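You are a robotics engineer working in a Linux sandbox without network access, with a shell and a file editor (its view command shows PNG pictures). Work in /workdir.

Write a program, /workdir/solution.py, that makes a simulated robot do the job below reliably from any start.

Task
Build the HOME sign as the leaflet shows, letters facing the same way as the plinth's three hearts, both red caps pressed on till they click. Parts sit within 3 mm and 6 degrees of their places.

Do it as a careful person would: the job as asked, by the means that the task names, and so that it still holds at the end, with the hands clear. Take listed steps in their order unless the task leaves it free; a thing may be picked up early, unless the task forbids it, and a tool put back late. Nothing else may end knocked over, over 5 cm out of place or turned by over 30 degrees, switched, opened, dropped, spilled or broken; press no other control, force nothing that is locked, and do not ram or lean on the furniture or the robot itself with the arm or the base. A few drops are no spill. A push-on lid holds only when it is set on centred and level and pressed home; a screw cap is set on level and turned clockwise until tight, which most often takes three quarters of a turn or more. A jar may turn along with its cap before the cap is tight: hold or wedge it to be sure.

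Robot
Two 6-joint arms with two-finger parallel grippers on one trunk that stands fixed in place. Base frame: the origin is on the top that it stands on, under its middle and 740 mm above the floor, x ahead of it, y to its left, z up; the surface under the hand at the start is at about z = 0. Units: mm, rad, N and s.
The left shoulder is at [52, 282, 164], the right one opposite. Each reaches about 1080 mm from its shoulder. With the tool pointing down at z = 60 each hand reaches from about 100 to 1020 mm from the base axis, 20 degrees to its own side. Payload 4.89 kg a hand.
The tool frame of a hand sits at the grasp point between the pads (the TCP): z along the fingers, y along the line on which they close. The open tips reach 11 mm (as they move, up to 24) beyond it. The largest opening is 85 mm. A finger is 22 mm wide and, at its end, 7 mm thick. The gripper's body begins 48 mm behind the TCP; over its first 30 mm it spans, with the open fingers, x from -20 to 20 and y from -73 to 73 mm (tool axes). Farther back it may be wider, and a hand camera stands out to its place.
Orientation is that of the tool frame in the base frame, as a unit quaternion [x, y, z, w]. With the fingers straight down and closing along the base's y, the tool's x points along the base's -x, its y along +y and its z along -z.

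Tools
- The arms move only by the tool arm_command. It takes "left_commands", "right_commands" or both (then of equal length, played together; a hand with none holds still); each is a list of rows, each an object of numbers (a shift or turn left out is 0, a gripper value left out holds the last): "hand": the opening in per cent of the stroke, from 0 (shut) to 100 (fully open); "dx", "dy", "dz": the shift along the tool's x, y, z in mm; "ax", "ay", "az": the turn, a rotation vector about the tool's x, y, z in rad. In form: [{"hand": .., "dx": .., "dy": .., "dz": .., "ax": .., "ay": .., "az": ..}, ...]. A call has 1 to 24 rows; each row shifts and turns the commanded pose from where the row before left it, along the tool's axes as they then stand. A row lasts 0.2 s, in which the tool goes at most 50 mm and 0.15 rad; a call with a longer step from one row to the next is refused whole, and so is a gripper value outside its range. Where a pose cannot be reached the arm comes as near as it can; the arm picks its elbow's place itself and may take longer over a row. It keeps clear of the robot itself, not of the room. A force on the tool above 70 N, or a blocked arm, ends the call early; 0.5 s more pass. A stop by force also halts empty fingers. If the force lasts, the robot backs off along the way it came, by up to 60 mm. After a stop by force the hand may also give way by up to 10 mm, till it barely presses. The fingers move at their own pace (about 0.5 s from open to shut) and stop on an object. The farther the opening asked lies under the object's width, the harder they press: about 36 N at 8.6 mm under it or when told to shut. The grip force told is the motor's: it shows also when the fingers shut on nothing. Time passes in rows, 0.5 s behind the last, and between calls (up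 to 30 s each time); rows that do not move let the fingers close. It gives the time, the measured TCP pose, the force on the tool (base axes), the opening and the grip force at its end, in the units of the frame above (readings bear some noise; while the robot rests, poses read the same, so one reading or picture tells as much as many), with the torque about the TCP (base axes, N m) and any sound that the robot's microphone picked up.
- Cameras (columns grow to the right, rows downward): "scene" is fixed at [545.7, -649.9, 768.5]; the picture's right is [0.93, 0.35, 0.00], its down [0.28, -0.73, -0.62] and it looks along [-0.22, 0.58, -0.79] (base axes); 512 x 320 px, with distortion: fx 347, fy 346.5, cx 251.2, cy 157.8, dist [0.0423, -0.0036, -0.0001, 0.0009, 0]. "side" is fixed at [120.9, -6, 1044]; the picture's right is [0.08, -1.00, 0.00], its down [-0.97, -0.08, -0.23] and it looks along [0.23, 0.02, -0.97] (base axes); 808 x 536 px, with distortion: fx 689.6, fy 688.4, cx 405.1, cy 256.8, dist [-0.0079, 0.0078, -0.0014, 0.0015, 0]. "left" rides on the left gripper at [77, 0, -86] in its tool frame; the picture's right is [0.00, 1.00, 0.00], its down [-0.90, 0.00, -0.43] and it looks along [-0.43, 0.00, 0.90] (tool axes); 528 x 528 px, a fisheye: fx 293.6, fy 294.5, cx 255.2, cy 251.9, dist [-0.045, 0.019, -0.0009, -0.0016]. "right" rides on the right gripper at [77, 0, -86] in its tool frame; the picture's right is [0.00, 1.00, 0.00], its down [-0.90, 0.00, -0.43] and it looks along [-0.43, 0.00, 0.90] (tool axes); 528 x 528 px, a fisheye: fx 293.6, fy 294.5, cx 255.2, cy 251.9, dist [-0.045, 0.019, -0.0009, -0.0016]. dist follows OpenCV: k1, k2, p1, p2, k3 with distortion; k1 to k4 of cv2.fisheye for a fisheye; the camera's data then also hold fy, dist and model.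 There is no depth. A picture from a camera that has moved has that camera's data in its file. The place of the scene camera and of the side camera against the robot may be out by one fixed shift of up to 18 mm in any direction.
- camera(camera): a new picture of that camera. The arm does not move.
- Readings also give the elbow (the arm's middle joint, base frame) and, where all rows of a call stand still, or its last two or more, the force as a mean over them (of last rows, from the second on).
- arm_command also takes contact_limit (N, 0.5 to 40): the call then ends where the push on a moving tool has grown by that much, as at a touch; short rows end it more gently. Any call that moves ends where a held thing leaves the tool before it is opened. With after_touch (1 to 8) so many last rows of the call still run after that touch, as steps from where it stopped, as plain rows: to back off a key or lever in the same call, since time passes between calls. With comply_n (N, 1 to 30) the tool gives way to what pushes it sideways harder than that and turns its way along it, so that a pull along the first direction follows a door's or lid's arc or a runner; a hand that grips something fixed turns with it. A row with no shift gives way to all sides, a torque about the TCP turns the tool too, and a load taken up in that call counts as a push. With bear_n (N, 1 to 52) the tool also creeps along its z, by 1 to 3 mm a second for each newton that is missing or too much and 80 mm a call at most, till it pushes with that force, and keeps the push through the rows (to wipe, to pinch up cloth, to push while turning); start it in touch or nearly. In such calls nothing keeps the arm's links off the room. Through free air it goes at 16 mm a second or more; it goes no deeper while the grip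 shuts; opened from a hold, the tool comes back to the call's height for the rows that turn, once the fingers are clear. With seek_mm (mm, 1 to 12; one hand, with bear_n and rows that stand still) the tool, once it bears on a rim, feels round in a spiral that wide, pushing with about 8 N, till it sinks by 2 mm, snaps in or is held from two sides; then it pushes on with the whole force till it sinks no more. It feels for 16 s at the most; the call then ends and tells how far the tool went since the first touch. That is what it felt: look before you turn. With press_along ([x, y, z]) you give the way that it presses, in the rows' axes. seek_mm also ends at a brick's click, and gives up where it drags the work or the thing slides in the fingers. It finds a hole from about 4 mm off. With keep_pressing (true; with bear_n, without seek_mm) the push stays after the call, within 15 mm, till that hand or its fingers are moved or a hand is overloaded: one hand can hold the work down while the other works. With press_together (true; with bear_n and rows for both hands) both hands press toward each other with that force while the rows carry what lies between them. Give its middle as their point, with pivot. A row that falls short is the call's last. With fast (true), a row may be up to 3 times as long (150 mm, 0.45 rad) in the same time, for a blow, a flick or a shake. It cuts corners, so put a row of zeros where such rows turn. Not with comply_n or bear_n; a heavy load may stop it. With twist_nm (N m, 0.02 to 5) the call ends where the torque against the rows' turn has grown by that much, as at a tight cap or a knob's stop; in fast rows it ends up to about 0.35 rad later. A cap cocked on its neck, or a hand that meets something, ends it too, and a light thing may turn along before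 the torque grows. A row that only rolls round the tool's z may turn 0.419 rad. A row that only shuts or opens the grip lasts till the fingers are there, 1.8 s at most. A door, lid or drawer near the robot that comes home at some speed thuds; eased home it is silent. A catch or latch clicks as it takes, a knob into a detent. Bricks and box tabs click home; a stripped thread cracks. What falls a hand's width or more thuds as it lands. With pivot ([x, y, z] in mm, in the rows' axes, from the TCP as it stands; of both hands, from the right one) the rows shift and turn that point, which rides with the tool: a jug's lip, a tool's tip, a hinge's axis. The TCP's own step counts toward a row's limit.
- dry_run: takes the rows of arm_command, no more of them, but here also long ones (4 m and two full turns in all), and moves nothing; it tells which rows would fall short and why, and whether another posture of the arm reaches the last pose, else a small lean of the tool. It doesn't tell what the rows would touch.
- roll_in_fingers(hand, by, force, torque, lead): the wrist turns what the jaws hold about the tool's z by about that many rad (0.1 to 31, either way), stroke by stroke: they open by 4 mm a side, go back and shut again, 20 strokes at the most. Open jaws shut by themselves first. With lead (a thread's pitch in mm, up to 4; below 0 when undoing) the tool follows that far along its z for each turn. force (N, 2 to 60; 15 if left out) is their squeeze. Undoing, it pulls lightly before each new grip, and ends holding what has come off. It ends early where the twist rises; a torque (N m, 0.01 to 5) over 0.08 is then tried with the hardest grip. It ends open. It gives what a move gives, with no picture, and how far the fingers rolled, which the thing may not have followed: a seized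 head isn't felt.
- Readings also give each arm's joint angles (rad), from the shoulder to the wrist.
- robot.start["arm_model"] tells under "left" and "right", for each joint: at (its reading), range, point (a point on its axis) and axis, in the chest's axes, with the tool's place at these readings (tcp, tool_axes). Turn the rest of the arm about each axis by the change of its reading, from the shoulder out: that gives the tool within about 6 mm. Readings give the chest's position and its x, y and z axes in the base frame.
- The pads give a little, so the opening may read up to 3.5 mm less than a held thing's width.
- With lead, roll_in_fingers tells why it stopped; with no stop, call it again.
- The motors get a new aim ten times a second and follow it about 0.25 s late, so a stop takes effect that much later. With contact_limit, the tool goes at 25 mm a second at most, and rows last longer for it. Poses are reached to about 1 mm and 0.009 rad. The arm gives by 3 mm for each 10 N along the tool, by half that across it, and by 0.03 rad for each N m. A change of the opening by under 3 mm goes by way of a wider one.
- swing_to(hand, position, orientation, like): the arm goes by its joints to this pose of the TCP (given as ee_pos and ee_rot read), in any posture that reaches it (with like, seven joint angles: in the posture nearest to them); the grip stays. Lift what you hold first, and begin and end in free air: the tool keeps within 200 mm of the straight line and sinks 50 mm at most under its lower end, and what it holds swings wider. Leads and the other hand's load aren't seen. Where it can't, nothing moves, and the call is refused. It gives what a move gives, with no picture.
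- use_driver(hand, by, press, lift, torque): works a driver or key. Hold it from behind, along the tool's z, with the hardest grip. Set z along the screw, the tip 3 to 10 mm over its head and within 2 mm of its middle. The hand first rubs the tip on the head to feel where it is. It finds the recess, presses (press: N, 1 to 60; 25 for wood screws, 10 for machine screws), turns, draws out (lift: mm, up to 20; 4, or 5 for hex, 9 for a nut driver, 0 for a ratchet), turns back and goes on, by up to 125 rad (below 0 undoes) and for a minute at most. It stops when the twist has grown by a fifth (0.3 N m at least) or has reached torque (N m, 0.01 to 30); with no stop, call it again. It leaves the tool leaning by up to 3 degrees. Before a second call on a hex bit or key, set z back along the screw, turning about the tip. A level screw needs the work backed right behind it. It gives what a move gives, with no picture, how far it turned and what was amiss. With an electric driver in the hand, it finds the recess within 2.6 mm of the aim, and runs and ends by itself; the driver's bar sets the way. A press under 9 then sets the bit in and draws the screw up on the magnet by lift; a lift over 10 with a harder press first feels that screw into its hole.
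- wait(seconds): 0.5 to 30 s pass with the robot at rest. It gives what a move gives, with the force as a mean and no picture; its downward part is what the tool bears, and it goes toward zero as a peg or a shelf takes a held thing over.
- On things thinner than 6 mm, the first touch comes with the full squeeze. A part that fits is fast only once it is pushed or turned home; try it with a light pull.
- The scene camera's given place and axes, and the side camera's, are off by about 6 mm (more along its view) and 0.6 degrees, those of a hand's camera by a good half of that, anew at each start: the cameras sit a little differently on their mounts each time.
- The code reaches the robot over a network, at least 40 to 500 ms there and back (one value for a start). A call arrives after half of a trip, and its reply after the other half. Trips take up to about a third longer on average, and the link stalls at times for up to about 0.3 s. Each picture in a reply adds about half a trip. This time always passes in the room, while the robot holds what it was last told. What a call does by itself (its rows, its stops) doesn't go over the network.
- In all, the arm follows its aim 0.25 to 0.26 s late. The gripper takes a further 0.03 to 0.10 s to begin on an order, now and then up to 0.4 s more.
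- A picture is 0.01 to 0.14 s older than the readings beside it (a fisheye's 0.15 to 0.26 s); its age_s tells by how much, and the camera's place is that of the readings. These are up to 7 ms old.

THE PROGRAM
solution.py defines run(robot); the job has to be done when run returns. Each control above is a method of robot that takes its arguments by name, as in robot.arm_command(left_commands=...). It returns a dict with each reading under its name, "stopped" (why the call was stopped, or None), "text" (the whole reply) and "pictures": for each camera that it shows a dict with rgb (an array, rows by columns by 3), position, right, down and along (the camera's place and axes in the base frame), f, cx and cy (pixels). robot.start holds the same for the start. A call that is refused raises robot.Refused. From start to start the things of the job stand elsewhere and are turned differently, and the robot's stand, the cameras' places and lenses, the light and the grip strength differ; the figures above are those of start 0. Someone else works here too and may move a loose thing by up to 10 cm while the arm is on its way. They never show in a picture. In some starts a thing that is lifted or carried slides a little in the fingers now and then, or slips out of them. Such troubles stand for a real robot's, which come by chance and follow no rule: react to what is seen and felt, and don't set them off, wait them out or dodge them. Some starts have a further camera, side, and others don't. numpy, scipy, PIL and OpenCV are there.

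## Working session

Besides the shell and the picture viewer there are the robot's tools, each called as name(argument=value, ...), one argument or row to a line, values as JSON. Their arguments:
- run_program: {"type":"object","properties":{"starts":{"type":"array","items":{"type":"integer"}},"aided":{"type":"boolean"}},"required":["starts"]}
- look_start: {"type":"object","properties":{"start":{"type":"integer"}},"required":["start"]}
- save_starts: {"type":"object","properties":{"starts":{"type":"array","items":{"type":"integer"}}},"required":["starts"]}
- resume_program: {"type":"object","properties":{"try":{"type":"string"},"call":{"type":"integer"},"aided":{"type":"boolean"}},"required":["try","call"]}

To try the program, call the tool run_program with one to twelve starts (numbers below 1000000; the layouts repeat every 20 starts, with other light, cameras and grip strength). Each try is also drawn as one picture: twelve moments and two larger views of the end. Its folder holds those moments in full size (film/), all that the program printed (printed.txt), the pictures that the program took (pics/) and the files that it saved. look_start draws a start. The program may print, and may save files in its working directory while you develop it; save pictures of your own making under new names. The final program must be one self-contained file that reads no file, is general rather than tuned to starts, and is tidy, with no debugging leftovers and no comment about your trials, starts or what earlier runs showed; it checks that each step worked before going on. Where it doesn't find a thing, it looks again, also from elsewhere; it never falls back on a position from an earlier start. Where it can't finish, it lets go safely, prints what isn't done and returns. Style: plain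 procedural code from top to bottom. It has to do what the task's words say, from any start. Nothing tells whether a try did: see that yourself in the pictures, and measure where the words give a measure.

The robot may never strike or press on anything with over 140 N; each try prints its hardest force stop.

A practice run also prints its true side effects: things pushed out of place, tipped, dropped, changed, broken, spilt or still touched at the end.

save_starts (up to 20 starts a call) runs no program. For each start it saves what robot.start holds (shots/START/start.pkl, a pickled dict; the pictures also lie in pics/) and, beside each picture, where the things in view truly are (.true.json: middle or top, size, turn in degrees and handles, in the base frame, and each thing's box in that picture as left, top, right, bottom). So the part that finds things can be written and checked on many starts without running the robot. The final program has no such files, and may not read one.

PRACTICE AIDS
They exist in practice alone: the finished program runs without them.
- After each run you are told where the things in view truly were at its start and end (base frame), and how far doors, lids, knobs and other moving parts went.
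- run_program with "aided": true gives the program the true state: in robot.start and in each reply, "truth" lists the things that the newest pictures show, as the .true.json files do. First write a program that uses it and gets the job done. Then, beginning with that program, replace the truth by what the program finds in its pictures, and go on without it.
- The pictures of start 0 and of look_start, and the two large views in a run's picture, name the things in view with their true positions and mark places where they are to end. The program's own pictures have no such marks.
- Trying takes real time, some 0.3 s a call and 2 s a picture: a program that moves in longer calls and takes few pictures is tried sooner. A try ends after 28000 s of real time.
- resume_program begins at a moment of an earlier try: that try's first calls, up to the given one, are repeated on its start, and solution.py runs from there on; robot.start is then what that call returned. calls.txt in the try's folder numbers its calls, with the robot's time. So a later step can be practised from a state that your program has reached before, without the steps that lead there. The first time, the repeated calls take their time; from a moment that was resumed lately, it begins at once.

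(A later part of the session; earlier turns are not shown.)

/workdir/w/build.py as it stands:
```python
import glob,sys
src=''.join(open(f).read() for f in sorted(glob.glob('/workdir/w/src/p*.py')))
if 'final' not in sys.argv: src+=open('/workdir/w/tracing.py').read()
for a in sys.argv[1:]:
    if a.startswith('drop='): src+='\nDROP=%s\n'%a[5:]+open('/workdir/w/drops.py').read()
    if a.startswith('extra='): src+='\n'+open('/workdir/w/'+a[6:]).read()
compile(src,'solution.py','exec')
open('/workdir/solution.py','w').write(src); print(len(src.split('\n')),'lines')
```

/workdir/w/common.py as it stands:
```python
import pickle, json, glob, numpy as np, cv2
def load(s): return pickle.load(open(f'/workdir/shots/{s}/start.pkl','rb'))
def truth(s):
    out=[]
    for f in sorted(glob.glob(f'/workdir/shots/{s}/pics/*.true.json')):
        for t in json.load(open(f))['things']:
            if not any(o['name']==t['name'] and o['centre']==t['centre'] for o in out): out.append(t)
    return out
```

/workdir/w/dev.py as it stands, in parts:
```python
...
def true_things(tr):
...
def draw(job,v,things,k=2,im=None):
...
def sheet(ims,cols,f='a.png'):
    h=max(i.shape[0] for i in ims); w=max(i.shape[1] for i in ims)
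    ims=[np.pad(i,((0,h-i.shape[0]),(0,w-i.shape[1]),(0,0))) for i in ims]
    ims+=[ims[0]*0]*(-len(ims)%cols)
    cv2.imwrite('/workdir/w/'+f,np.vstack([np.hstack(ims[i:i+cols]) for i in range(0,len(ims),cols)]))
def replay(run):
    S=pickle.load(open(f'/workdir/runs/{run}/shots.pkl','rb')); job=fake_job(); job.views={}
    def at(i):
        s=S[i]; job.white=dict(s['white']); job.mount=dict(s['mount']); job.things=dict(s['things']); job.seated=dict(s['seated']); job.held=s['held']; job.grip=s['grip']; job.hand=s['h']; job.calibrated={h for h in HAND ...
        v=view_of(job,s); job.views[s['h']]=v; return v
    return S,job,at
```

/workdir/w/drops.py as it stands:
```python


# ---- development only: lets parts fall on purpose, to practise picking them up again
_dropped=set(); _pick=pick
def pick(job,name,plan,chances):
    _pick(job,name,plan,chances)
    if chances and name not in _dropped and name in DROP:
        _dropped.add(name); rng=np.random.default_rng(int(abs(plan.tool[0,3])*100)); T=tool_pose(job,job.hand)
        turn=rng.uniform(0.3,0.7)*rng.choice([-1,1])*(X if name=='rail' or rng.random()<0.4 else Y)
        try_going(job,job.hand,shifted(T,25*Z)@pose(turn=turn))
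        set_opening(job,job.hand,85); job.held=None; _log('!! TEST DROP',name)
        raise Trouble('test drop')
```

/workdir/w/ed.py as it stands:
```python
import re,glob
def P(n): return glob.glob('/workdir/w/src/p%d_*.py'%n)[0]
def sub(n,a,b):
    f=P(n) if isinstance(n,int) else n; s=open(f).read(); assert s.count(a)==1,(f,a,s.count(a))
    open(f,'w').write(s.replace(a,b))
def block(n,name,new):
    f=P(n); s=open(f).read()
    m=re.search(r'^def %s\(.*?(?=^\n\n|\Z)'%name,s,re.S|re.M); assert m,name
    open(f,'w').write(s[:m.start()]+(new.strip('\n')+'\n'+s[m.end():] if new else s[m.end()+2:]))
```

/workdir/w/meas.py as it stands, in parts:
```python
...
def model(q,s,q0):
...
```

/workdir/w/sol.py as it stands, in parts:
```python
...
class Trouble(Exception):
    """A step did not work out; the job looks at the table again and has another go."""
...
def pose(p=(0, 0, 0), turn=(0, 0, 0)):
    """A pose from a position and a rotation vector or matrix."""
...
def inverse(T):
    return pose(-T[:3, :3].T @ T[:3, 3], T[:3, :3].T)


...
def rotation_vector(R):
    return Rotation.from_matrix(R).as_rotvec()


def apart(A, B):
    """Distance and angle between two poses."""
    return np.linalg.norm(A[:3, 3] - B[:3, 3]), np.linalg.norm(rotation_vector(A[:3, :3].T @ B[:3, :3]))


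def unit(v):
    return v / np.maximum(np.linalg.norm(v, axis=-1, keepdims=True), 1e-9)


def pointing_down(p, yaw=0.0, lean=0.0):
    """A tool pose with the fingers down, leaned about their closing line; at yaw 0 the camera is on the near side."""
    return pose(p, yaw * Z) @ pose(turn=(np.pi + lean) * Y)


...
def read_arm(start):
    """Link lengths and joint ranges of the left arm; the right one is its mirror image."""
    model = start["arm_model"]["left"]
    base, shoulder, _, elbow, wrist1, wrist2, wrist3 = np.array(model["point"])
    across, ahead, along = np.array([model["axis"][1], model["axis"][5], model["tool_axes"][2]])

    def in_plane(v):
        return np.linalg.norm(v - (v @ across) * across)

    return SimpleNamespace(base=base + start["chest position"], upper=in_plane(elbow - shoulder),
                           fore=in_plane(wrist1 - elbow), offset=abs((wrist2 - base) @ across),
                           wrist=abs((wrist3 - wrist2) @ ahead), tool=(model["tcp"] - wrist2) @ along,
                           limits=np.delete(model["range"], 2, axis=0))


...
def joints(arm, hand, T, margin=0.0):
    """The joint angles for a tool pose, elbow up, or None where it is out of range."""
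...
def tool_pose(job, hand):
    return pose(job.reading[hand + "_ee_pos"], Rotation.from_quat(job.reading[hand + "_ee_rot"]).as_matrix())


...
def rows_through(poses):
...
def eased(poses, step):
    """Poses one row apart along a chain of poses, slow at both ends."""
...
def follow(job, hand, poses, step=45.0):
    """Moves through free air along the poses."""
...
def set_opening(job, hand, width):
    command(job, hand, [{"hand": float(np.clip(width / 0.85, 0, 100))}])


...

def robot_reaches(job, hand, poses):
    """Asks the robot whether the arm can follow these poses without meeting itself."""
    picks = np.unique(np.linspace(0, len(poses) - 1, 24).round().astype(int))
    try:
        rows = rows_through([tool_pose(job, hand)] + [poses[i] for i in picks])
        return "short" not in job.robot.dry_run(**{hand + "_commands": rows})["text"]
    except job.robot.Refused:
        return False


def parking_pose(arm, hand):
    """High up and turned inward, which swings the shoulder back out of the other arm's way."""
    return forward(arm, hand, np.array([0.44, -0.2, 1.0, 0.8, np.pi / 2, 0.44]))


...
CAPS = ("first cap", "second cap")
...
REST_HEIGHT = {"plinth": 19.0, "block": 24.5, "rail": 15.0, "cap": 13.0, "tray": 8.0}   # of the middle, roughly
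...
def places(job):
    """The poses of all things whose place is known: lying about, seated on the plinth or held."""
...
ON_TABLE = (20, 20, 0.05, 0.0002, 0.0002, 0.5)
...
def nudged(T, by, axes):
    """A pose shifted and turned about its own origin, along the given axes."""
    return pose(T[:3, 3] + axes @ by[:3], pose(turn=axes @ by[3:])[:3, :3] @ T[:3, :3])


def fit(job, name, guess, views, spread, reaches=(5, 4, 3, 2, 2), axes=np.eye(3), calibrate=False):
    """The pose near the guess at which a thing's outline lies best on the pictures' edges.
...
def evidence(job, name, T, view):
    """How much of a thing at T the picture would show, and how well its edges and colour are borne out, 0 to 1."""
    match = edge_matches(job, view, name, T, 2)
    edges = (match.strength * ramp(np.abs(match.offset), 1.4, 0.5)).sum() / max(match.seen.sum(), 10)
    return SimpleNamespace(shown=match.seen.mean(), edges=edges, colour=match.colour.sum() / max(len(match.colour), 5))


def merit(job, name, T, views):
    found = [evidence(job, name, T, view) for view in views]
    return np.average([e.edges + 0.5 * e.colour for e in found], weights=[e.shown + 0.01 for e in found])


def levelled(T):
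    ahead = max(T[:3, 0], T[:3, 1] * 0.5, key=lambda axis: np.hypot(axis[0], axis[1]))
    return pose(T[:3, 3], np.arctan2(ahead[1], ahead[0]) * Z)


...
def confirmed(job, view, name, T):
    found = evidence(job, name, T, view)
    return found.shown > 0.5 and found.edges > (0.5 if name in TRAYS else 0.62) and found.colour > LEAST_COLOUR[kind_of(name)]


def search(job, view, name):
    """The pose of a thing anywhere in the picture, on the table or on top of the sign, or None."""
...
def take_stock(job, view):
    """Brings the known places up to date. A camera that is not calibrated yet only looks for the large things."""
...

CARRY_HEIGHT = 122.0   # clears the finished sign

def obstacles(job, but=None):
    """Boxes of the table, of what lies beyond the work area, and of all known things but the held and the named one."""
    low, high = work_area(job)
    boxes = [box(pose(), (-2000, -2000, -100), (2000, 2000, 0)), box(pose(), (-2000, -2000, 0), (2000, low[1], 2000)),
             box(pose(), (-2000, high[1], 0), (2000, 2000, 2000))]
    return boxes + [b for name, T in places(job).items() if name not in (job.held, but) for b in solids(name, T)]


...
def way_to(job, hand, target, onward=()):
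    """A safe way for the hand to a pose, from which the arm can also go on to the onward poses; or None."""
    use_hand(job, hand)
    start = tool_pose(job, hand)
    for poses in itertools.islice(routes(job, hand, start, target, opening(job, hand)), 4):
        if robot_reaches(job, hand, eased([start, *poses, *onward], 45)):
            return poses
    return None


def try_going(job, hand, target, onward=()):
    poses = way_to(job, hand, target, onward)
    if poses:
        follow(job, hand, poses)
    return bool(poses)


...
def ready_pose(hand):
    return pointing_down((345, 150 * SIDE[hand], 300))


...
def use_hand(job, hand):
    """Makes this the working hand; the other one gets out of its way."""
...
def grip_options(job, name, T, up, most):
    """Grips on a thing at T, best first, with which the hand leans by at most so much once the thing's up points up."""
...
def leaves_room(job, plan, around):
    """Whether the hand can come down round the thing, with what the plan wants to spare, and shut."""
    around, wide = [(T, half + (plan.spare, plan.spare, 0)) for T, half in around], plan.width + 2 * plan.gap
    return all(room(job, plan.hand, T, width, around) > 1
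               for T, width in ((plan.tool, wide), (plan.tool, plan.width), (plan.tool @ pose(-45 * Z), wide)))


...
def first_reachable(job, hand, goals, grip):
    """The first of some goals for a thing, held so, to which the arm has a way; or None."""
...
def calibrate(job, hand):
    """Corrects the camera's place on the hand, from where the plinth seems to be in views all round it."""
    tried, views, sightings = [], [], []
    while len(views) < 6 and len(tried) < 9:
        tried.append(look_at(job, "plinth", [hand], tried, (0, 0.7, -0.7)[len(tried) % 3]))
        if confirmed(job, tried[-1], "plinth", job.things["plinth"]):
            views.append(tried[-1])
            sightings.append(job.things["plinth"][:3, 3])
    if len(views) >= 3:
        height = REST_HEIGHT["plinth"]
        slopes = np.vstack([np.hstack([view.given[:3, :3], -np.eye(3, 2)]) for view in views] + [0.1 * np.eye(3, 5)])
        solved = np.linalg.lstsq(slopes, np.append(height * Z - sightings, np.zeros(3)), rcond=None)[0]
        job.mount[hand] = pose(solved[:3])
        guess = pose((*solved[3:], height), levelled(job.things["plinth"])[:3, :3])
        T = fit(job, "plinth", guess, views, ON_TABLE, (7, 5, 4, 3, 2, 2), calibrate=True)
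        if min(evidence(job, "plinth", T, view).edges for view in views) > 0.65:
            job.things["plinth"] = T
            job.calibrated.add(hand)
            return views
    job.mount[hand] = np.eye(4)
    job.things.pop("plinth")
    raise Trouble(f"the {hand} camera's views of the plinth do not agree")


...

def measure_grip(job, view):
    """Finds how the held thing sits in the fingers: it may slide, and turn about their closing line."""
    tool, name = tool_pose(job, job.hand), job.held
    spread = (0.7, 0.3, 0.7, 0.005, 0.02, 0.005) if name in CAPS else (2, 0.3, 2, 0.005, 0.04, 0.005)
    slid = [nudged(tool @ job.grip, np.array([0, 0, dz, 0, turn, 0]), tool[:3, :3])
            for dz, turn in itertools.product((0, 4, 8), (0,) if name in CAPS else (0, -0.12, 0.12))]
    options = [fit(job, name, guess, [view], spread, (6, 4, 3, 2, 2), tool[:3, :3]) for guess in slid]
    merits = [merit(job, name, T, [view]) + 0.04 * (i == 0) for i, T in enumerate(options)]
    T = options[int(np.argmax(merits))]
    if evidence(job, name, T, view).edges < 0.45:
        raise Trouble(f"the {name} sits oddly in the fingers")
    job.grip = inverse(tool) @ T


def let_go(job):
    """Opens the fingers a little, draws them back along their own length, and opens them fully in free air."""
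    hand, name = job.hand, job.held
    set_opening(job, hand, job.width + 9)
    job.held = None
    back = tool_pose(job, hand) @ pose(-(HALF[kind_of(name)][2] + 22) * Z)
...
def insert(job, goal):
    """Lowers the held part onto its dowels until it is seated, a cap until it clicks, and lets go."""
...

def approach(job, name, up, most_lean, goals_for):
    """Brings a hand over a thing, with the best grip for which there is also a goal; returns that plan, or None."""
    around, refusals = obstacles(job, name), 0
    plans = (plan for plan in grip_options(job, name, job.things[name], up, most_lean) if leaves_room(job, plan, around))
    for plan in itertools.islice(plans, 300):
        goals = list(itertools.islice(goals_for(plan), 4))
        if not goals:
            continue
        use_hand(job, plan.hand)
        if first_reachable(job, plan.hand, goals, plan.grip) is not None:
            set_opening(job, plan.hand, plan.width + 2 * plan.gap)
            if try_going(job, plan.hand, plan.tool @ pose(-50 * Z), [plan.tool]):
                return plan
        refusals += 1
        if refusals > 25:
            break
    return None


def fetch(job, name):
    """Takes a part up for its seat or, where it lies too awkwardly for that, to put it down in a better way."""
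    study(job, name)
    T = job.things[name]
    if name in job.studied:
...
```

View /workdir/w/a.png

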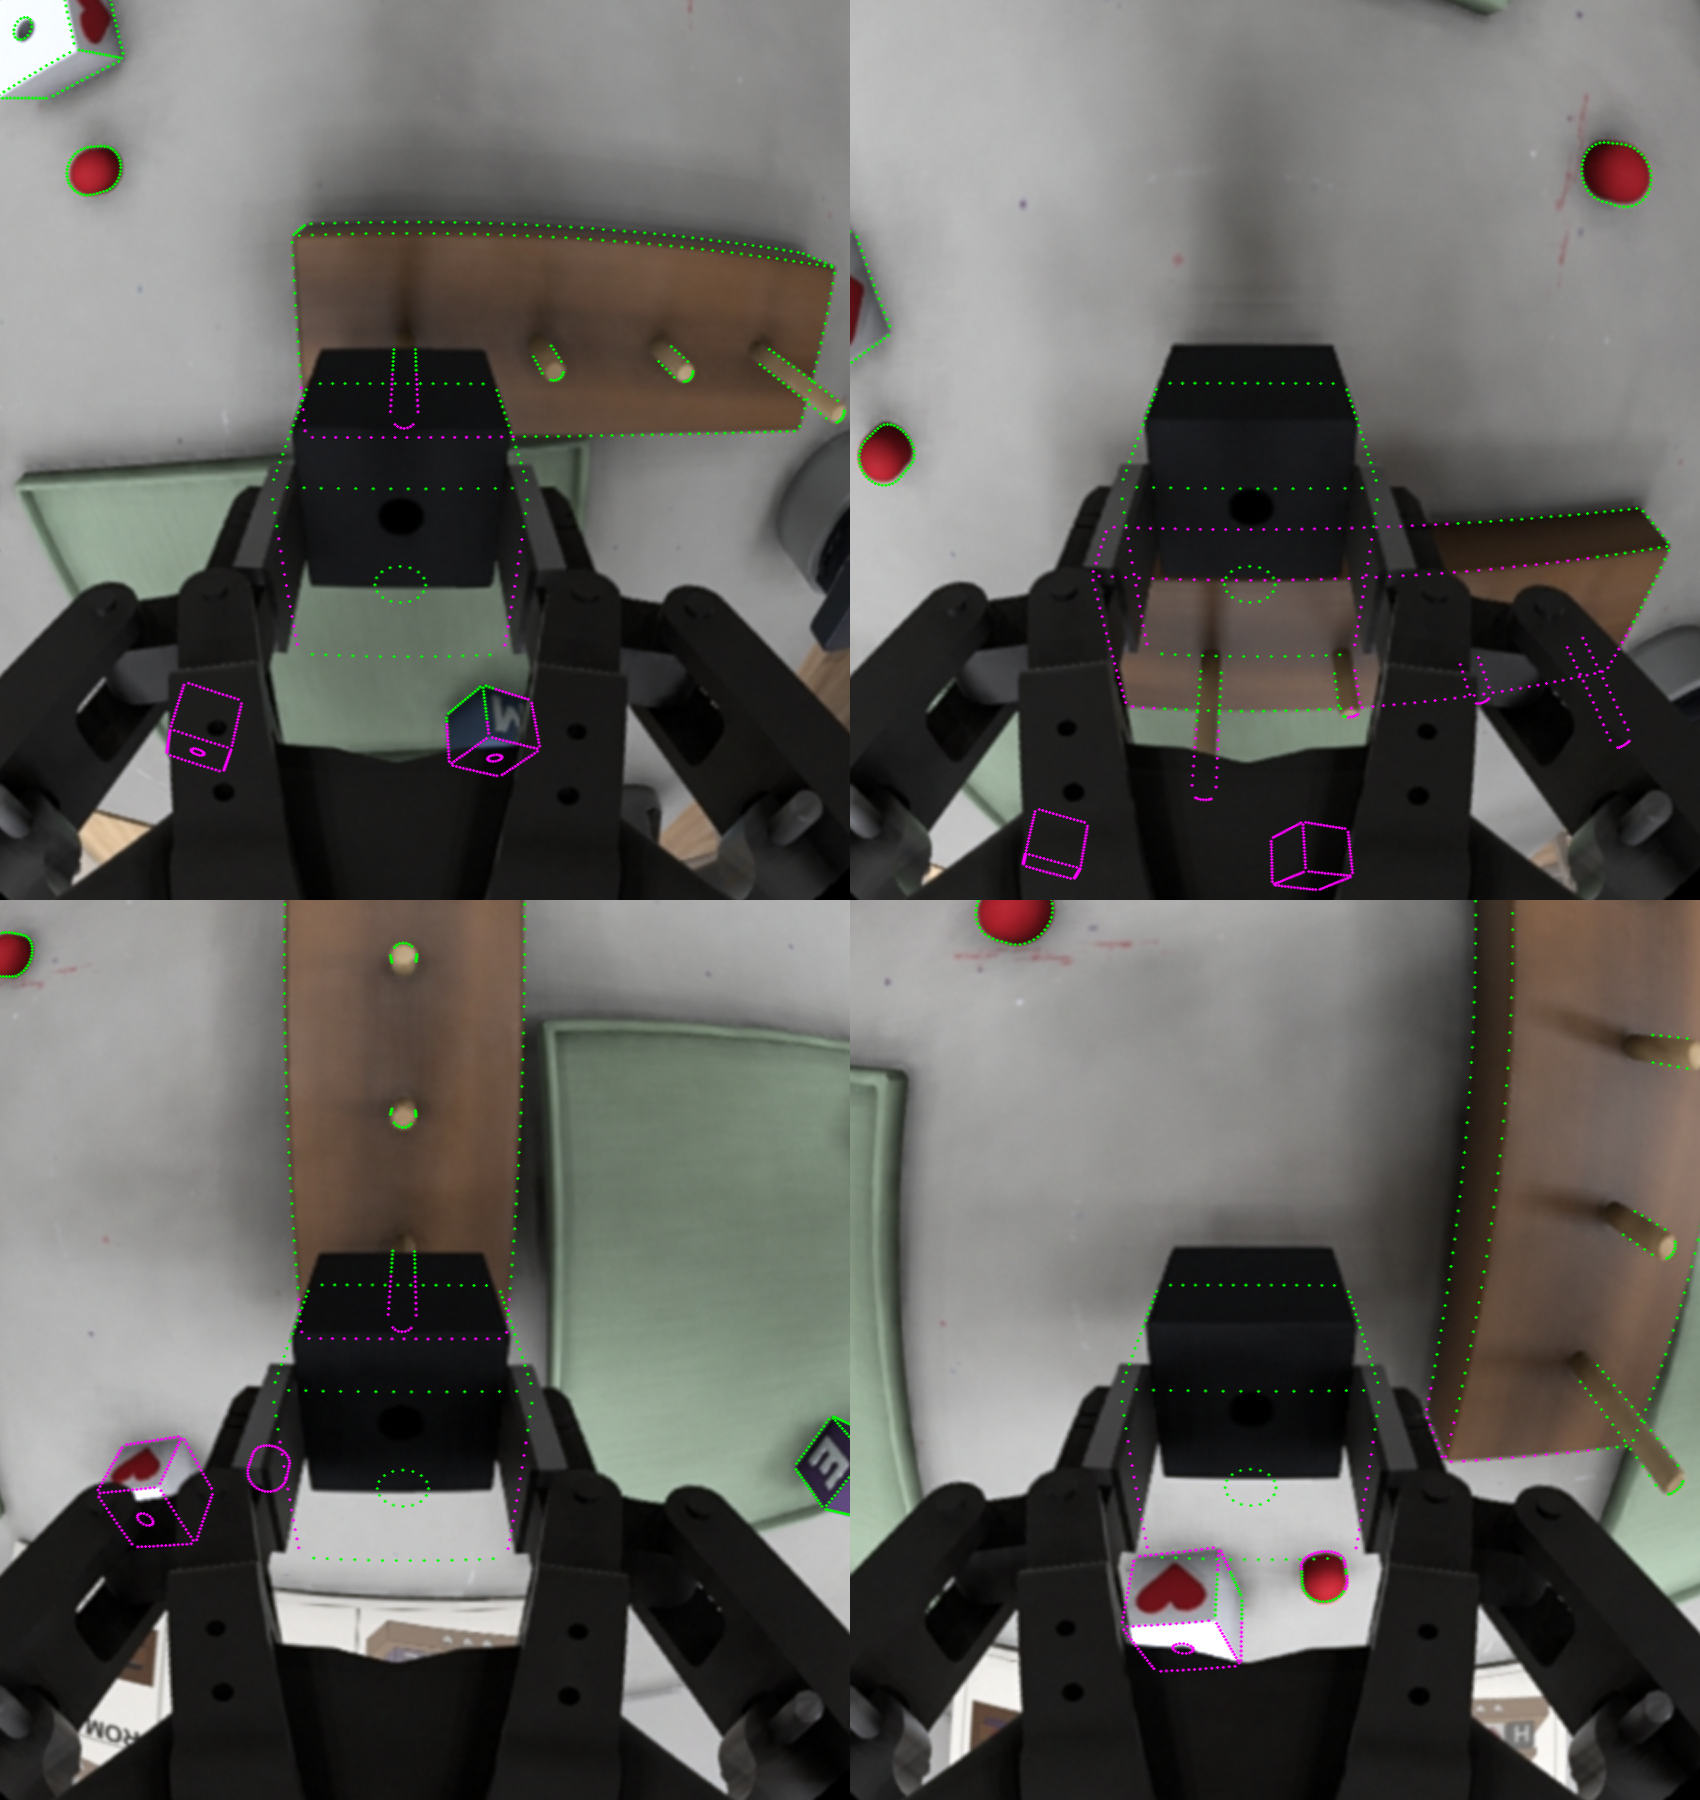

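```bash
cd /workdir/w; cat > t11.py <<'EOF'
from dev import *
S,job,at=replay(sys.argv[1])
ids=list(map(int,sys.argv[2:]))
views=[];sight=[]
for i in ids:
    v=at(i); job.calibrated=set(); take_stock(job,v); ok=confirmed(job,v,'plinth',job.things['plinth'])
    print(i,ok,job.things['plinth'][:3,3],evidence(job,'plinth',job.things['plinth'],v))
    if ok: views.append(v); sight.append(job.things['plinth'][:3,3])
hand=v.hand
height = REST_HEIGHT["plinth"]
slopes = np.vstack([np.hstack([view.given[:3, :3], -np.eye(3, 2)]) for view in views] + [0.1 * np.eye(3, 5)])
solved = np.linalg.lstsq(slopes, np.append(height * Z - sight, np.zeros(3)), rcond=None)[0]
print(solved)
job.mount[hand] = pose(solved[:3])
guess = pose((*solved[3:], height), levelled(job.things["plinth"])[:3, :3])
T = fit(job, "plinth", guess, views, ON_TABLE, (7, 5, 4, 3, 2, 2), calibrate=True)
print(T[:3,3],job.mount[hand][:3,3],1000*rotation_vector(job.mount[hand][:3,:3]),[round(float(evidence(job, "plinth", T, view).edges),2) for view in views])
print('final mount',S[-1]['mount'][hand][:3,3],1000*rotation_vector(S[-1]['mount'][hand][:3,:3]))
sheet([draw(job,v,{'plinth':T},k=1) for v in views],3)
EOF
python3 t11.py 014_start51 2 3 4 5 6 7; cp a.png b.png; python3 t11.py 014_start59 2 3 4 5 6 7
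```

```text
2 True [ 145.81 -220.91   19.18] namespace(shown=np.float64(0.9471544715447154), edges=np.float64(0.9021449373348778), colour=np.float32(0.9822373))
3 True [ 144.27 -218.97   17.95] namespace(shown=np.float64(0.935374149659864), edges=np.float64(0.9049398098439487), colour=np.float32(0.9255279))
4 True [ 147.34 -217.71   17.51] namespace(shown=np.float64(0.9337539432176656), edges=np.float64(0.6571538854464323), colour=np.float32(0.67893))
5 True [ 145.6  -217.75   18.54] namespace(shown=np.float64(0.9390243902439024), edges=np.float64(0.9615785558019967), colour=np.float32(0.9706408))
6 True [ 147.12 -219.6    17.94] namespace(shown=np.float64(0.9285714285714286), edges=np.float64(0.9217868056634012), colour=np.float32(0.968656))
7 True [ 144.89 -218.06   18.84] namespace(shown=np.float64(0.9149659863945578), edges=np.float64(0.9163838786961186), colour=np.float32(0.9422329))
[   1.31   -0.42   -0.95  145.74 -219.1 ]
[ 145.78 -219.3    19.  ] [ 1.38  0.13 -0.79] [ 2.03 -0.9  -4.1 ] [0.89, 0.88, 0.65, 0.95, 0.91, 0.9]
final mount [ 1.68 -0.11 -0.67] [ 1.32 -1.75 -4.36]
2 True [323.27 -16.44  17.87] namespace(shown=np.float64(0.9484126984126984), edges=np.float64(0.8617514916445641), colour=np.float32(0.9848134))
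3 True [317.21 -18.93  17.71] namespace(shown=np.float64(0.9115646258503401), edges=np.float64(0.8951837807533989), colour=np.float32(0.9649962))
4 True [320.46 -22.56  18.22] namespace(shown=np.float64(0.891156462585034), edges=np.float64(0.9428716085101163), colour=np.float32(0.93164694))
5 True [318.33 -22.13  17.47] namespace(shown=np.float64(0.9429657794676806), edges=np.float64(0.9086177436826378), colour=np.float32(0.9624908))
6 True [317.18 -16.41  17.26] namespace(shown=np.float64(0.9285714285714286), edges=np.float64(0.6812359588975405), colour=np.float32(0.94209313))
7 True [316.49 -17.33  17.93] namespace(shown=np.float64(0.9285714285714286), edges=np.float64(0.7011083066980123), colour=np.float32(0.958009))
[  1.84  -2.44  -2.55 320.37 -18.67]
[320.24 -18.65  19.  ] [ 1.06 -3.74 -2.14] [-5.87  2.02 -5.96] [0.85, 0.88, 0.94, 0.9, 0.64, 0.69]
final mount [ 1.04 -3.66 -2.13] [-5.77  2.22 -6.49]
```

```bash
cd /workdir/w; cat > probe.py <<'EOF'

def run(robot):
    job = SimpleNamespace(robot=robot, reading=robot.start, arm=read_arm(robot.start), hand="right", clicked=False, held=None)
    follow(job,"left",[ready_pose("left")]); follow(job, "left", [parking_pose(job.arm, "left")])
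    follow(job,"right",[ready_pose("right")])
    import re
    base=job.arm.base*(1,-1,1)
    out=open('probe.txt','w')
    print(job.arm,file=out)
    for head in (0.0,0.9):
      follow(job,"right",[pointing_down((base[0]+400*np.cos(head),base[1]+400*np.sin(head),330),head)])
      for z in (15,60,120,200):
        for lean,side in ((0,0),(0.3,0),(-0.3,0),(0.6,0),(-0.6,0),(0,0.4),(0,-0.4)):
            rs=np.linspace(400,170,24)
            ps=[pointing_down((base[0]+r*np.cos(head),base[1]+r*np.sin(head),z),head,lean)@pose(turn=side*X) for r in rs]
            t=robot.dry_run(right_commands=rows_through([tool_pose(job,'right')]+ps))['text']
            m=re.search(r'\(row (\d+): ([^;]*);',t)
            if m:
                k=int(m.group(1))-1
                q=[joints(job.arm,'right',ps[j],-0.01) for j in (max(k-1,0),k)]
                print(head,z,lean,side,'r',rs[k].round(),m.group(2),[None if x is None else x.round(2).tolist() for x in q],file=out,flush=True)
            else: print(head,z,lean,side,'ok',joints(job.arm,'right',ps[-1],-0.01),file=out,flush=True)
EOF
cd ..; python3 w/build.py final extra=probe.py
```

```text
1581 lines
```

run_program(
  starts=[54],
  aided=true,
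)

```text
start 54: the program ran to its end; ended at 22 s after 61 calls; force stops 0; side effects: none; picture: runs/015_start54/film.png
truly, at the start (base frame, mm): sign plinth middle [265.0, -105.0, 50.0], turned -90.0 degrees; black letter block middle [160.0, -89.0, 22.0], turned 107.0 degrees; white letter block middle [429.0, -99.0, 22.0], turned 1.0 degrees; blue letter block middle [145.0, -2.0, 22.0], turned 82.0 degrees; purple letter block middle [262.0, 289.0, 27.0], turned 86.0 degrees; sign rail middle [322.0, -400.0, 19.0], turned -90.0 degrees; red dowel cap middle [187.0, -215.0, 10.0], turned -7.0 degrees; red dowel cap middle [282.0, -507.0, 15.0], turned -160.0 degrees; sign leaflet middle [588.0, -105.0, 133.0], turned -90.0 degrees; letter tray middle [276.0, 202.0, 8.0], turned -90.0 degrees; rail tray middle [312.0, -400.0, 8.0], turned -90.0 degrees
truly, at the end (base frame, mm): sign plinth middle [265.0, -105.0, 50.0], turned -90.0 degrees; black letter block middle [160.0, -89.0, 22.0], turned 107.0 degrees; white letter block middle [429.0, -99.0, 22.0], turned 1.0 degrees; blue letter block middle [145.0, -2.0, 22.0], turned 82.0 degrees; purple letter block middle [262.0, 289.0, 27.0], turned 86.0 degrees; sign rail middle [322.0, -400.0, 19.0], turned -90.0 degrees; red dowel cap middle [187.0, -215.0, 10.0], turned -7.0 degrees; red dowel cap middle [282.0, -507.0, 15.0], turned -160.0 degrees; sign leaflet middle [588.0, -105.0, 133.0], turned -90.0 degrees; rail tray middle [312.0, -400.0, 8.0], turned -90.0 degrees; letter tray middle [276.0, 202.0, 8.0], turned -90.0 degrees
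```

```bash
cd /workdir; cat runs/015_start54/probe.txt; python3 w/build.py
```

```text
namespace(base=array([ 60.2, 420.1, 164.1]), upper=np.float64(425.0752791182204), fore=np.float64(391.9813898006023), offset=np.float64(134.00737), wrist=np.float64(100.01188000000002), tool=np.float64(242.04016999999996), limits=array([[-2.96706,  2.96706],
       [-1.65806,  1.95477],
       [ 0.03491,  2.86234],
       [-1.15192,  4.76475],
       [-2.96706,  2.96706],
       [-3.05433,  3.05433]]))
0.0 15 0 0 r 250.0 the arm would meet the robot's body [[-0.54, -0.25, 2.77, 2.52, 1.57, -0.54], [-0.57, -0.3, 2.79, 2.5, 1.57, -0.57]]
0.0 15 0.3 0 r 170.0 the arm would meet the robot's body [[-0.56, -0.35, 2.76, 2.16, 1.73, -0.54], [-0.59, -0.4, 2.78, 2.13, 1.74, -0.57]]
0.0 15 -0.3 0 r 330.0 the arm would meet the robot's body [[-0.52, 0.01, 2.79, 3.06, 1.42, -0.5], [-0.55, -0.02, 2.82, 3.05, 1.42, -0.53]]
0.0 15 0.6 0 ok [-0.45223981 -0.08226915  2.61062704  1.97672007  1.82010925 -0.38133798]
0.0 15 -0.6 0 r 400.0 the arm would meet the robot's body [[-0.53, 0.4, 2.81, 3.74, 1.28, -0.45], [-0.53, 0.4, 2.81, 3.74, 1.28, -0.45]]
0.0 15 0 0.4 r 240.0 the arm would meet the robot's body [[-0.16, -0.07, 2.79, 2.79, 1.97, -0.18], [-0.17, -0.1, 2.81, 2.78, 1.96, -0.19]]
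0.0 15 0 -0.4 r 210.0 the arm would meet the robot's body [[-1.0, -0.4, 2.78, 2.04, 1.36, -1.04], [-1.04, -0.46, 2.8, 1.99, 1.37, -1.08]]
0.0 60 0 0 r 210.0 the arm would meet the robot's body [[-0.65, -0.68, 2.76, 2.09, 1.57, -0.65], [-0.69, -0.75, 2.78, 2.03, 1.57, -0.69]]
0.0 60 0.3 0 ok [-0.58816122 -0.57060338  2.6937742   1.87128084  1.73550415 -0.56726019]
0.0 60 -0.3 0 r 310.0 the arm would meet the robot's body [[-0.57, -0.34, 2.78, 2.69, 1.41, -0.55], [-0.6, -0.39, 2.8, 2.65, 1.4, -0.58]]
0.0 60 0.6 0 ok [-0.45223981 -0.23162408  2.54704695  1.76378505  1.82010925 -0.38133798]
0.0 60 -0.6 0 r 400.0 the arm would meet the robot's body [[-0.53, 0.09, 2.79, 3.41, 1.28, -0.45], [-0.53, 0.09, 2.79, 3.41, 1.28, -0.45]]
0.0 60 0 0.4 r 220.0 the arm would meet the robot's body [[-0.18, -0.4, 2.77, 2.45, 1.96, -0.2], [-0.19, -0.44, 2.79, 2.42, 1.96, -0.21]]
0.0 60 0 -0.4 r 200.0 the arm would meet the robot's body [[-1.04, -0.63, 2.71, 1.73, 1.37, -1.08], [-1.09, -0.68, 2.72, 1.68, 1.39, -1.12]]
0.0 120 0 0 r 190.0 the arm would meet the robot's body [[-0.73, -0.92, 2.64, 1.72, 1.57, -0.73], [-0.78, -0.99, 2.65, 1.66, 1.57, -0.78]]
0.0 120 0.3 0 ok [-0.58816122 -0.68930138  2.56044996  1.6192586   1.73550415 -0.56726019]
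0.0 120 -0.3 0 r 250.0 the arm would meet the robot's body [[-0.79, -0.97, 2.73, 1.98, 1.36, -0.77], [-0.85, -1.06, 2.73, 1.88, 1.35, -0.83]]
0.0 120 0.6 0 ok [-0.45223981 -0.36825661  2.44071627  1.52082184  1.82010925 -0.38133798]
0.0 120 -0.6 0 r 370.0 the arm would meet the robot's body [[-0.58, -0.34, 2.76, 2.94, 1.25, -0.5], [-0.61, -0.4, 2.78, 2.89, 1.24, -0.52]]
0.0 120 0 0.4 ok [-0.25442217 -0.93200588  2.72188046  1.89588687  1.95722466 -0.2751827 ]
0.0 120 0 -0.4 r 200.0 the arm would meet the robot's body [[-1.04, -0.74, 2.57, 1.48, 1.37, -1.08], [-1.09, -0.78, 2.58, 1.44, 1.39, -1.12]]
0.0 200 0 0 r 180.0 the arm would meet the robot's body [[-0.78, -0.99, 2.45, 1.46, 1.57, -0.78], [-0.84, -1.04, 2.45, 1.41, 1.57, -0.84]]
0.0 200 0.3 0 ok [-0.58816122 -0.74222537  2.36715751  1.37304216  1.73550415 -0.56726019]
0.0 200 -0.3 0 r 220.0 the arm would meet the robot's body [[-1.01, -1.19, 2.52, 1.49, 1.32, -0.99], None]
0.0 200 0.6 0 ok [-0.45223981 -0.46437552  2.27203848  1.25602515  1.82010925 -0.38133798]
0.0 200 -0.6 0 r 280.0 the arm would meet the robot's body [None, None]
0.0 200 0 0.4 ok [-0.25442217 -0.9696268   2.52045804  1.65684353  1.95722466 -0.2751827 ]
0.0 200 0 -0.4 r 190.0 the arm would meet the robot's body [[-1.09, -0.82, 2.38, 1.2, 1.39, -1.12], [-1.14, -0.85, 2.39, 1.16, 1.41, -1.17]]
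0.9 15 0 0 r 250.0 the arm would meet the robot's body [[0.36, -0.25, 2.77, 2.52, 1.57, -0.54], [0.33, -0.3, 2.79, 2.5, 1.57, -0.57]]
0.9 15 0.3 0 ok [ 0.31183878 -0.40030449  2.78297673  2.13078226  1.73550415 -0.56726019]
0.9 15 -0.3 0 r 330.0 the arm would meet the robot's body [[0.38, 0.01, 2.79, 3.06, 1.42, -0.5], [0.35, -0.02, 2.82, 3.05, 1.42, -0.53]]
0.9 15 0.6 0 ok [ 0.44776019 -0.08226915  2.61062704  1.97672007  1.82010925 -0.38133798]
0.9 15 -0.6 0 r 400.0 the arm would meet the robot's body [[0.37, 0.4, 2.81, 3.74, 1.28, -0.45], [0.37, 0.4, 2.81, 3.74, 1.28, -0.45]]
0.9 15 0 0.4 r 240.0 the arm would meet the robot's body [[0.74, -0.07, 2.79, 2.79, 1.97, -0.18], [0.73, -0.1, 2.81, 2.78, 1.96, -0.19]]
0.9 15 0 -0.4 r 210.0 the arm would meet the robot's body [[-0.1, -0.4, 2.78, 2.04, 1.36, -1.04], [-0.14, -0.46, 2.8, 1.99, 1.37, -1.08]]
0.9 60 0 0 r 200.0 the arm would meet the robot's body [[0.21, -0.75, 2.78, 2.03, 1.57, -0.69], [0.17, -0.83, 2.79, 1.96, 1.57, -0.73]]
0.9 60 0.3 0 ok [ 0.31183878 -0.57060338  2.6937742   1.87128084  1.73550415 -0.56726019]
0.9 60 -0.3 0 r 310.0 the arm would meet the robot's body [[0.33, -0.34, 2.78, 2.69, 1.41, -0.55], [0.3, -0.39, 2.8, 2.65, 1.4, -0.58]]
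0.9 60 0.6 0 ok [ 0.44776019 -0.23162408  2.54704695  1.76378505  1.82010925 -0.38133798]
0.9 60 -0.6 0 r 400.0 the arm would meet the robot's body [[0.37, 0.09, 2.79, 3.41, 1.28, -0.45], [0.37, 0.09, 2.79, 3.41, 1.28, -0.45]]
0.9 60 0 0.4 r 210.0 the arm would meet the robot's body [[0.71, -0.44, 2.79, 2.42, 1.96, -0.21], [0.7, -0.5, 2.8, 2.39, 1.96, -0.22]]
0.9 60 0 -0.4 r 200.0 the arm would meet the robot's body [[-0.14, -0.63, 2.71, 1.73, 1.37, -1.08], [-0.19, -0.68, 2.72, 1.68, 1.39, -1.12]]
0.9 120 0 0 r 180.0 the arm would meet the robot's body [[0.12, -0.99, 2.65, 1.66, 1.57, -0.78], [0.06, -1.06, 2.66, 1.59, 1.57, -0.84]]
0.9 120 0.3 0 ok [ 0.31183878 -0.68930138  2.56044996  1.6192586   1.73550415 -0.56726019]
0.9 120 -0.3 0 r 240.0 the arm would meet the robot's body [[0.05, -1.06, 2.73, 1.88, 1.35, -0.83], [-0.02, -1.15, 2.73, 1.77, 1.33, -0.9]]
0.9 120 0.6 0 ok [ 0.44776019 -0.36825661  2.44071627  1.52082184  1.82010925 -0.38133798]
0.9 120 -0.6 0 r 360.0 the arm would meet the robot's body [[0.29, -0.4, 2.78, 2.89, 1.24, -0.52], [0.26, -0.47, 2.8, 2.84, 1.23, -0.55]]
0.9 120 0 0.4 ok [ 0.64557783 -0.93200588  2.72188046  1.89588687  1.95722466 -0.2751827 ]
0.9 120 0 -0.4 r 200.0 the arm would meet the robot's body [[-0.14, -0.74, 2.57, 1.48, 1.37, -1.08], [-0.19, -0.78, 2.58, 1.44, 1.39, -1.12]]
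0.9 200 0 0 r 170.0 the arm would meet the robot's body [[0.06, -1.04, 2.45, 1.41, 1.57, -0.84], [-0.01, -1.1, 2.45, 1.35, 1.57, -0.91]]
0.9 200 0.3 0 ok [ 0.31183878 -0.74222537  2.36715751  1.37304216  1.73550415 -0.56726019]
0.9 200 -0.3 0 r 210.0 the arm would meet the robot's body [None, None]
0.9 200 0.6 0 ok [ 0.44776019 -0.46437552  2.27203848  1.25602515  1.82010925 -0.38133798]
0.9 200 -0.6 0 r 280.0 the arm would meet the robot's body [None, None]
0.9 200 0 0.4 ok [ 0.64557783 -0.9696268   2.52045804  1.65684353  1.95722466 -0.2751827 ]
0.9 200 0 -0.4 r 190.0 the arm would meet the robot's body [[-0.19, -0.82, 2.38, 1.2, 1.39, -1.12], [-0.24, -0.85, 2.39, 1.16, 1.41, -1.17]]
1641 lines
```

```bash
cd /workdir/w; cat > /tmp/e.py <<'EOF'
import sys; sys.path.insert(0,'/workdir/w')
from ed import *
sub(1,'''    return SimpleNamespace(base=base + start["chest position"],''','''    limits = np.delete(model["range"], 2, axis=0)
    limits[2, 1] = 2.78   # an elbow folded farther brings the wrist against the shoulder
    return SimpleNamespace(base=base + start["chest position"],''')
sub(1,'''tool=(model["tcp"] - wrist2) @ along,
                           limits=np.delete(model["range"], 2, axis=0))''','''tool=(model["tcp"] - wrist2) @ along, limits=limits)''')
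block(1,'robot_reaches','''
def rehearse(job, hand, poses):
    """What the robot says about the arm following these poses without meeting itself."""
    picks = np.unique(np.linspace(0, len(poses) - 1, 24).round().astype(int))
    try:
        rows = rows_through([tool_pose(job, hand)] + [poses[i] for i in picks])
        return job.robot.dry_run(**{hand + "_commands": rows})["text"]
    except job.robot.Refused as refusal:
        return f"would fall short: {refusal}"
''')
sub(5,'''        if robot_reaches(job, hand, eased([start, *poses, *onward], 45)):
            return poses
''','''        verdict = rehearse(job, hand, eased([start, *poses, *onward], 45))
        if "short" not in verdict:
            return poses
        if "no clear posture" in verdict:
            break
''')
sub(5,'CARRY_HEIGHT = 122.0   # clears the finished sign','CARRY_HEIGHT = 134.0   # clears the sign, even with a load that has slid down in the fingers')
sub(6,'''        if min(evidence(job, "plinth", T, view).edges for view in views) > 0.65:
''','''        borne_out = [evidence(job, "plinth", T, view).edges for view in views]
        if min(borne_out) > 0.5 and np.mean(borne_out) > 0.7:
''')
block(6,'measure_grip','''
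def measure_grip(job, view):
    """Finds how the held thing sits in the fingers: it may slide, and turn about their closing line."""
    tool, name = tool_pose(job, job.hand), job.held
    spread = (0.7, 0.3, 0.7, 0.005, 0.02, 0.005) if name in CAPS else (2, 0.3, 2, 0.005, 0.04, 0.005)
    down = unit(-tool[2, :3] * (1, 0, 1))
    for slides, turns in (((0, 4, 8), (0, -0.12, 0.12)), (range(0, 30, 4), (0, -0.12, 0.12, -0.3, 0.3))):
        guesses = [nudged(tool @ job.grip, np.append(slide * down, turn * Y), tool[:3, :3])
                   for slide, turn in itertools.product(slides, (0,) if name in CAPS else turns)]
        options = [fit(job, name, guess, [view], spread, (6, 4, 3, 2, 2), tool[:3, :3]) for guess in guesses]
        T = options[np.argmax([merit(job, name, T, [view]) + 0.04 * (i == 0) for i, T in enumerate(options)])]
        edges = evidence(job, name, T, view).edges
        if edges > 0.75:
            break
    if edges < 0.45:
        job.chances = 0
        raise Trouble(f"the {name} sits oddly in the fingers")
    job.grip = inverse(tool) @ T
''')
block(7,'approach','''
def approach(job, name, up, most_lean, goals_for):
    """Brings a hand over a thing, with the best grip for which there is also a goal; returns that plan, or None."""
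    around, refused = obstacles(job, name), []

    def promising(plan):
        alike = [other for other in refused if other.hand == plan.hand and other.tool[:3, 2] @ plan.tool[:3, 2] > 0.995]
        return len(alike) < 3 and all(apart(other.tool, plan.tool)[1] > 0.3 for other in alike) and leaves_room(job, plan, around)

    for plan in itertools.islice(filter(promising, grip_options(job, name, job.things[name], up, most_lean)), 300):
        goals = list(itertools.islice(goals_for(plan), 4))
        if not goals:
            continue
        use_hand(job, plan.hand)
        if first_reachable(job, plan.hand, goals, plan.grip) is not None:
            set_opening(job, plan.hand, plan.width + 2 * plan.gap)
            if try_going(job, plan.hand, plan.tool @ pose(-50 * Z), [plan.tool]):
                return plan
        refused.append(plan)
        if len(refused) > 30:
            break
    return None
''')
EOF
python3 /tmp/e.py; cat > t12.py <<'EOF'
from dev import *
S,job,at=replay('014_start57')
for i in (21,23,35,37,48):
    v=at(i); t=time.time(); measure_grip(job,v); tr=true_things(S[i]['truth'])
    print(i,job.grip[:3,3],places(job)[job.held][:3,3],tr[job.held][:3,3],evidence(job,job.held,places(job)[job.held],v),time.time()-t)
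S,job,at=replay('014_start51')
vs=[at(i) for i in (51,52,53)]
T=job.things['rail']; print(T)
print([t for t in S[52]['truth'] if 'rail' in t['name']])
sheet([draw(job,v,{'rail':T},k=2)[150:900,100:950] for v in vs]+[draw(job,at(54),{},k=2)[150:900,100:950]],2)
EOF
python3 t12.py
```

```text
21 [ 0.96  0.02 37.03] [288.28 -91.01 123.67] [288. -91. 124.] namespace(shown=np.float64(0.8070175438596491), edges=np.float64(0.9084680719987076), colour=np.float32(0.91370016)) 1.163276195526123
23 [ 0.75  0.15 37.08] [287.14 -90.01 121.22] [287. -90. 122.] namespace(shown=np.float64(0.8157894736842105), edges=np.float64(0.9255125744079152), colour=np.float32(0.9122787)) 1.2838752269744873
35 [-0.82 -0.67 36.89] [289.29 -90.92 121.01] [289. -91. 122.] namespace(shown=np.float64(0.8070175438596491), edges=np.float64(0.9121399176449555), colour=np.float32(0.96764046)) 1.3143374919891357
37 [-0.69 -0.   41.86] [287.44 -90.95 119.44] [287. -91. 120.] namespace(shown=np.float64(0.8070175438596491), edges=np.float64(0.9571577090637807), colour=np.float32(0.98348397)) 2.2040088176727295
48 [ 1.76  0.47 15.28] [237.28 -95.71 143.54] [237. -95. 143.] namespace(shown=np.float64(0.8070175438596491), edges=np.float64(0.9794470218535681), colour=np.float32(0.6237683)) 0.3489973545074463
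[[  -0.94   -0.34    0.02  341.4 ]
 [   0.33   -0.91    0.24 -484.39]
 [  -0.06    0.23    0.97   18.27]
 [   0.      0.      0.      1.  ]]
[{'name': 'sign rail', 'centre': [342.0, -484.0, 19.0], 'size': [216.0, 26.0, 12.0], 'yaw': 160.0, 'tilt': 6, 'foot_top_z': [5.0, 32.0]}, {'name': 'rail tray', 'centre': [318.0, -547.0, 8.0], 'size': [280.0, 320.0, 16.0], 'yaw': -73.0, 'tilt': 0, 'foot_top_z': [0.0, 16.0]}]
```

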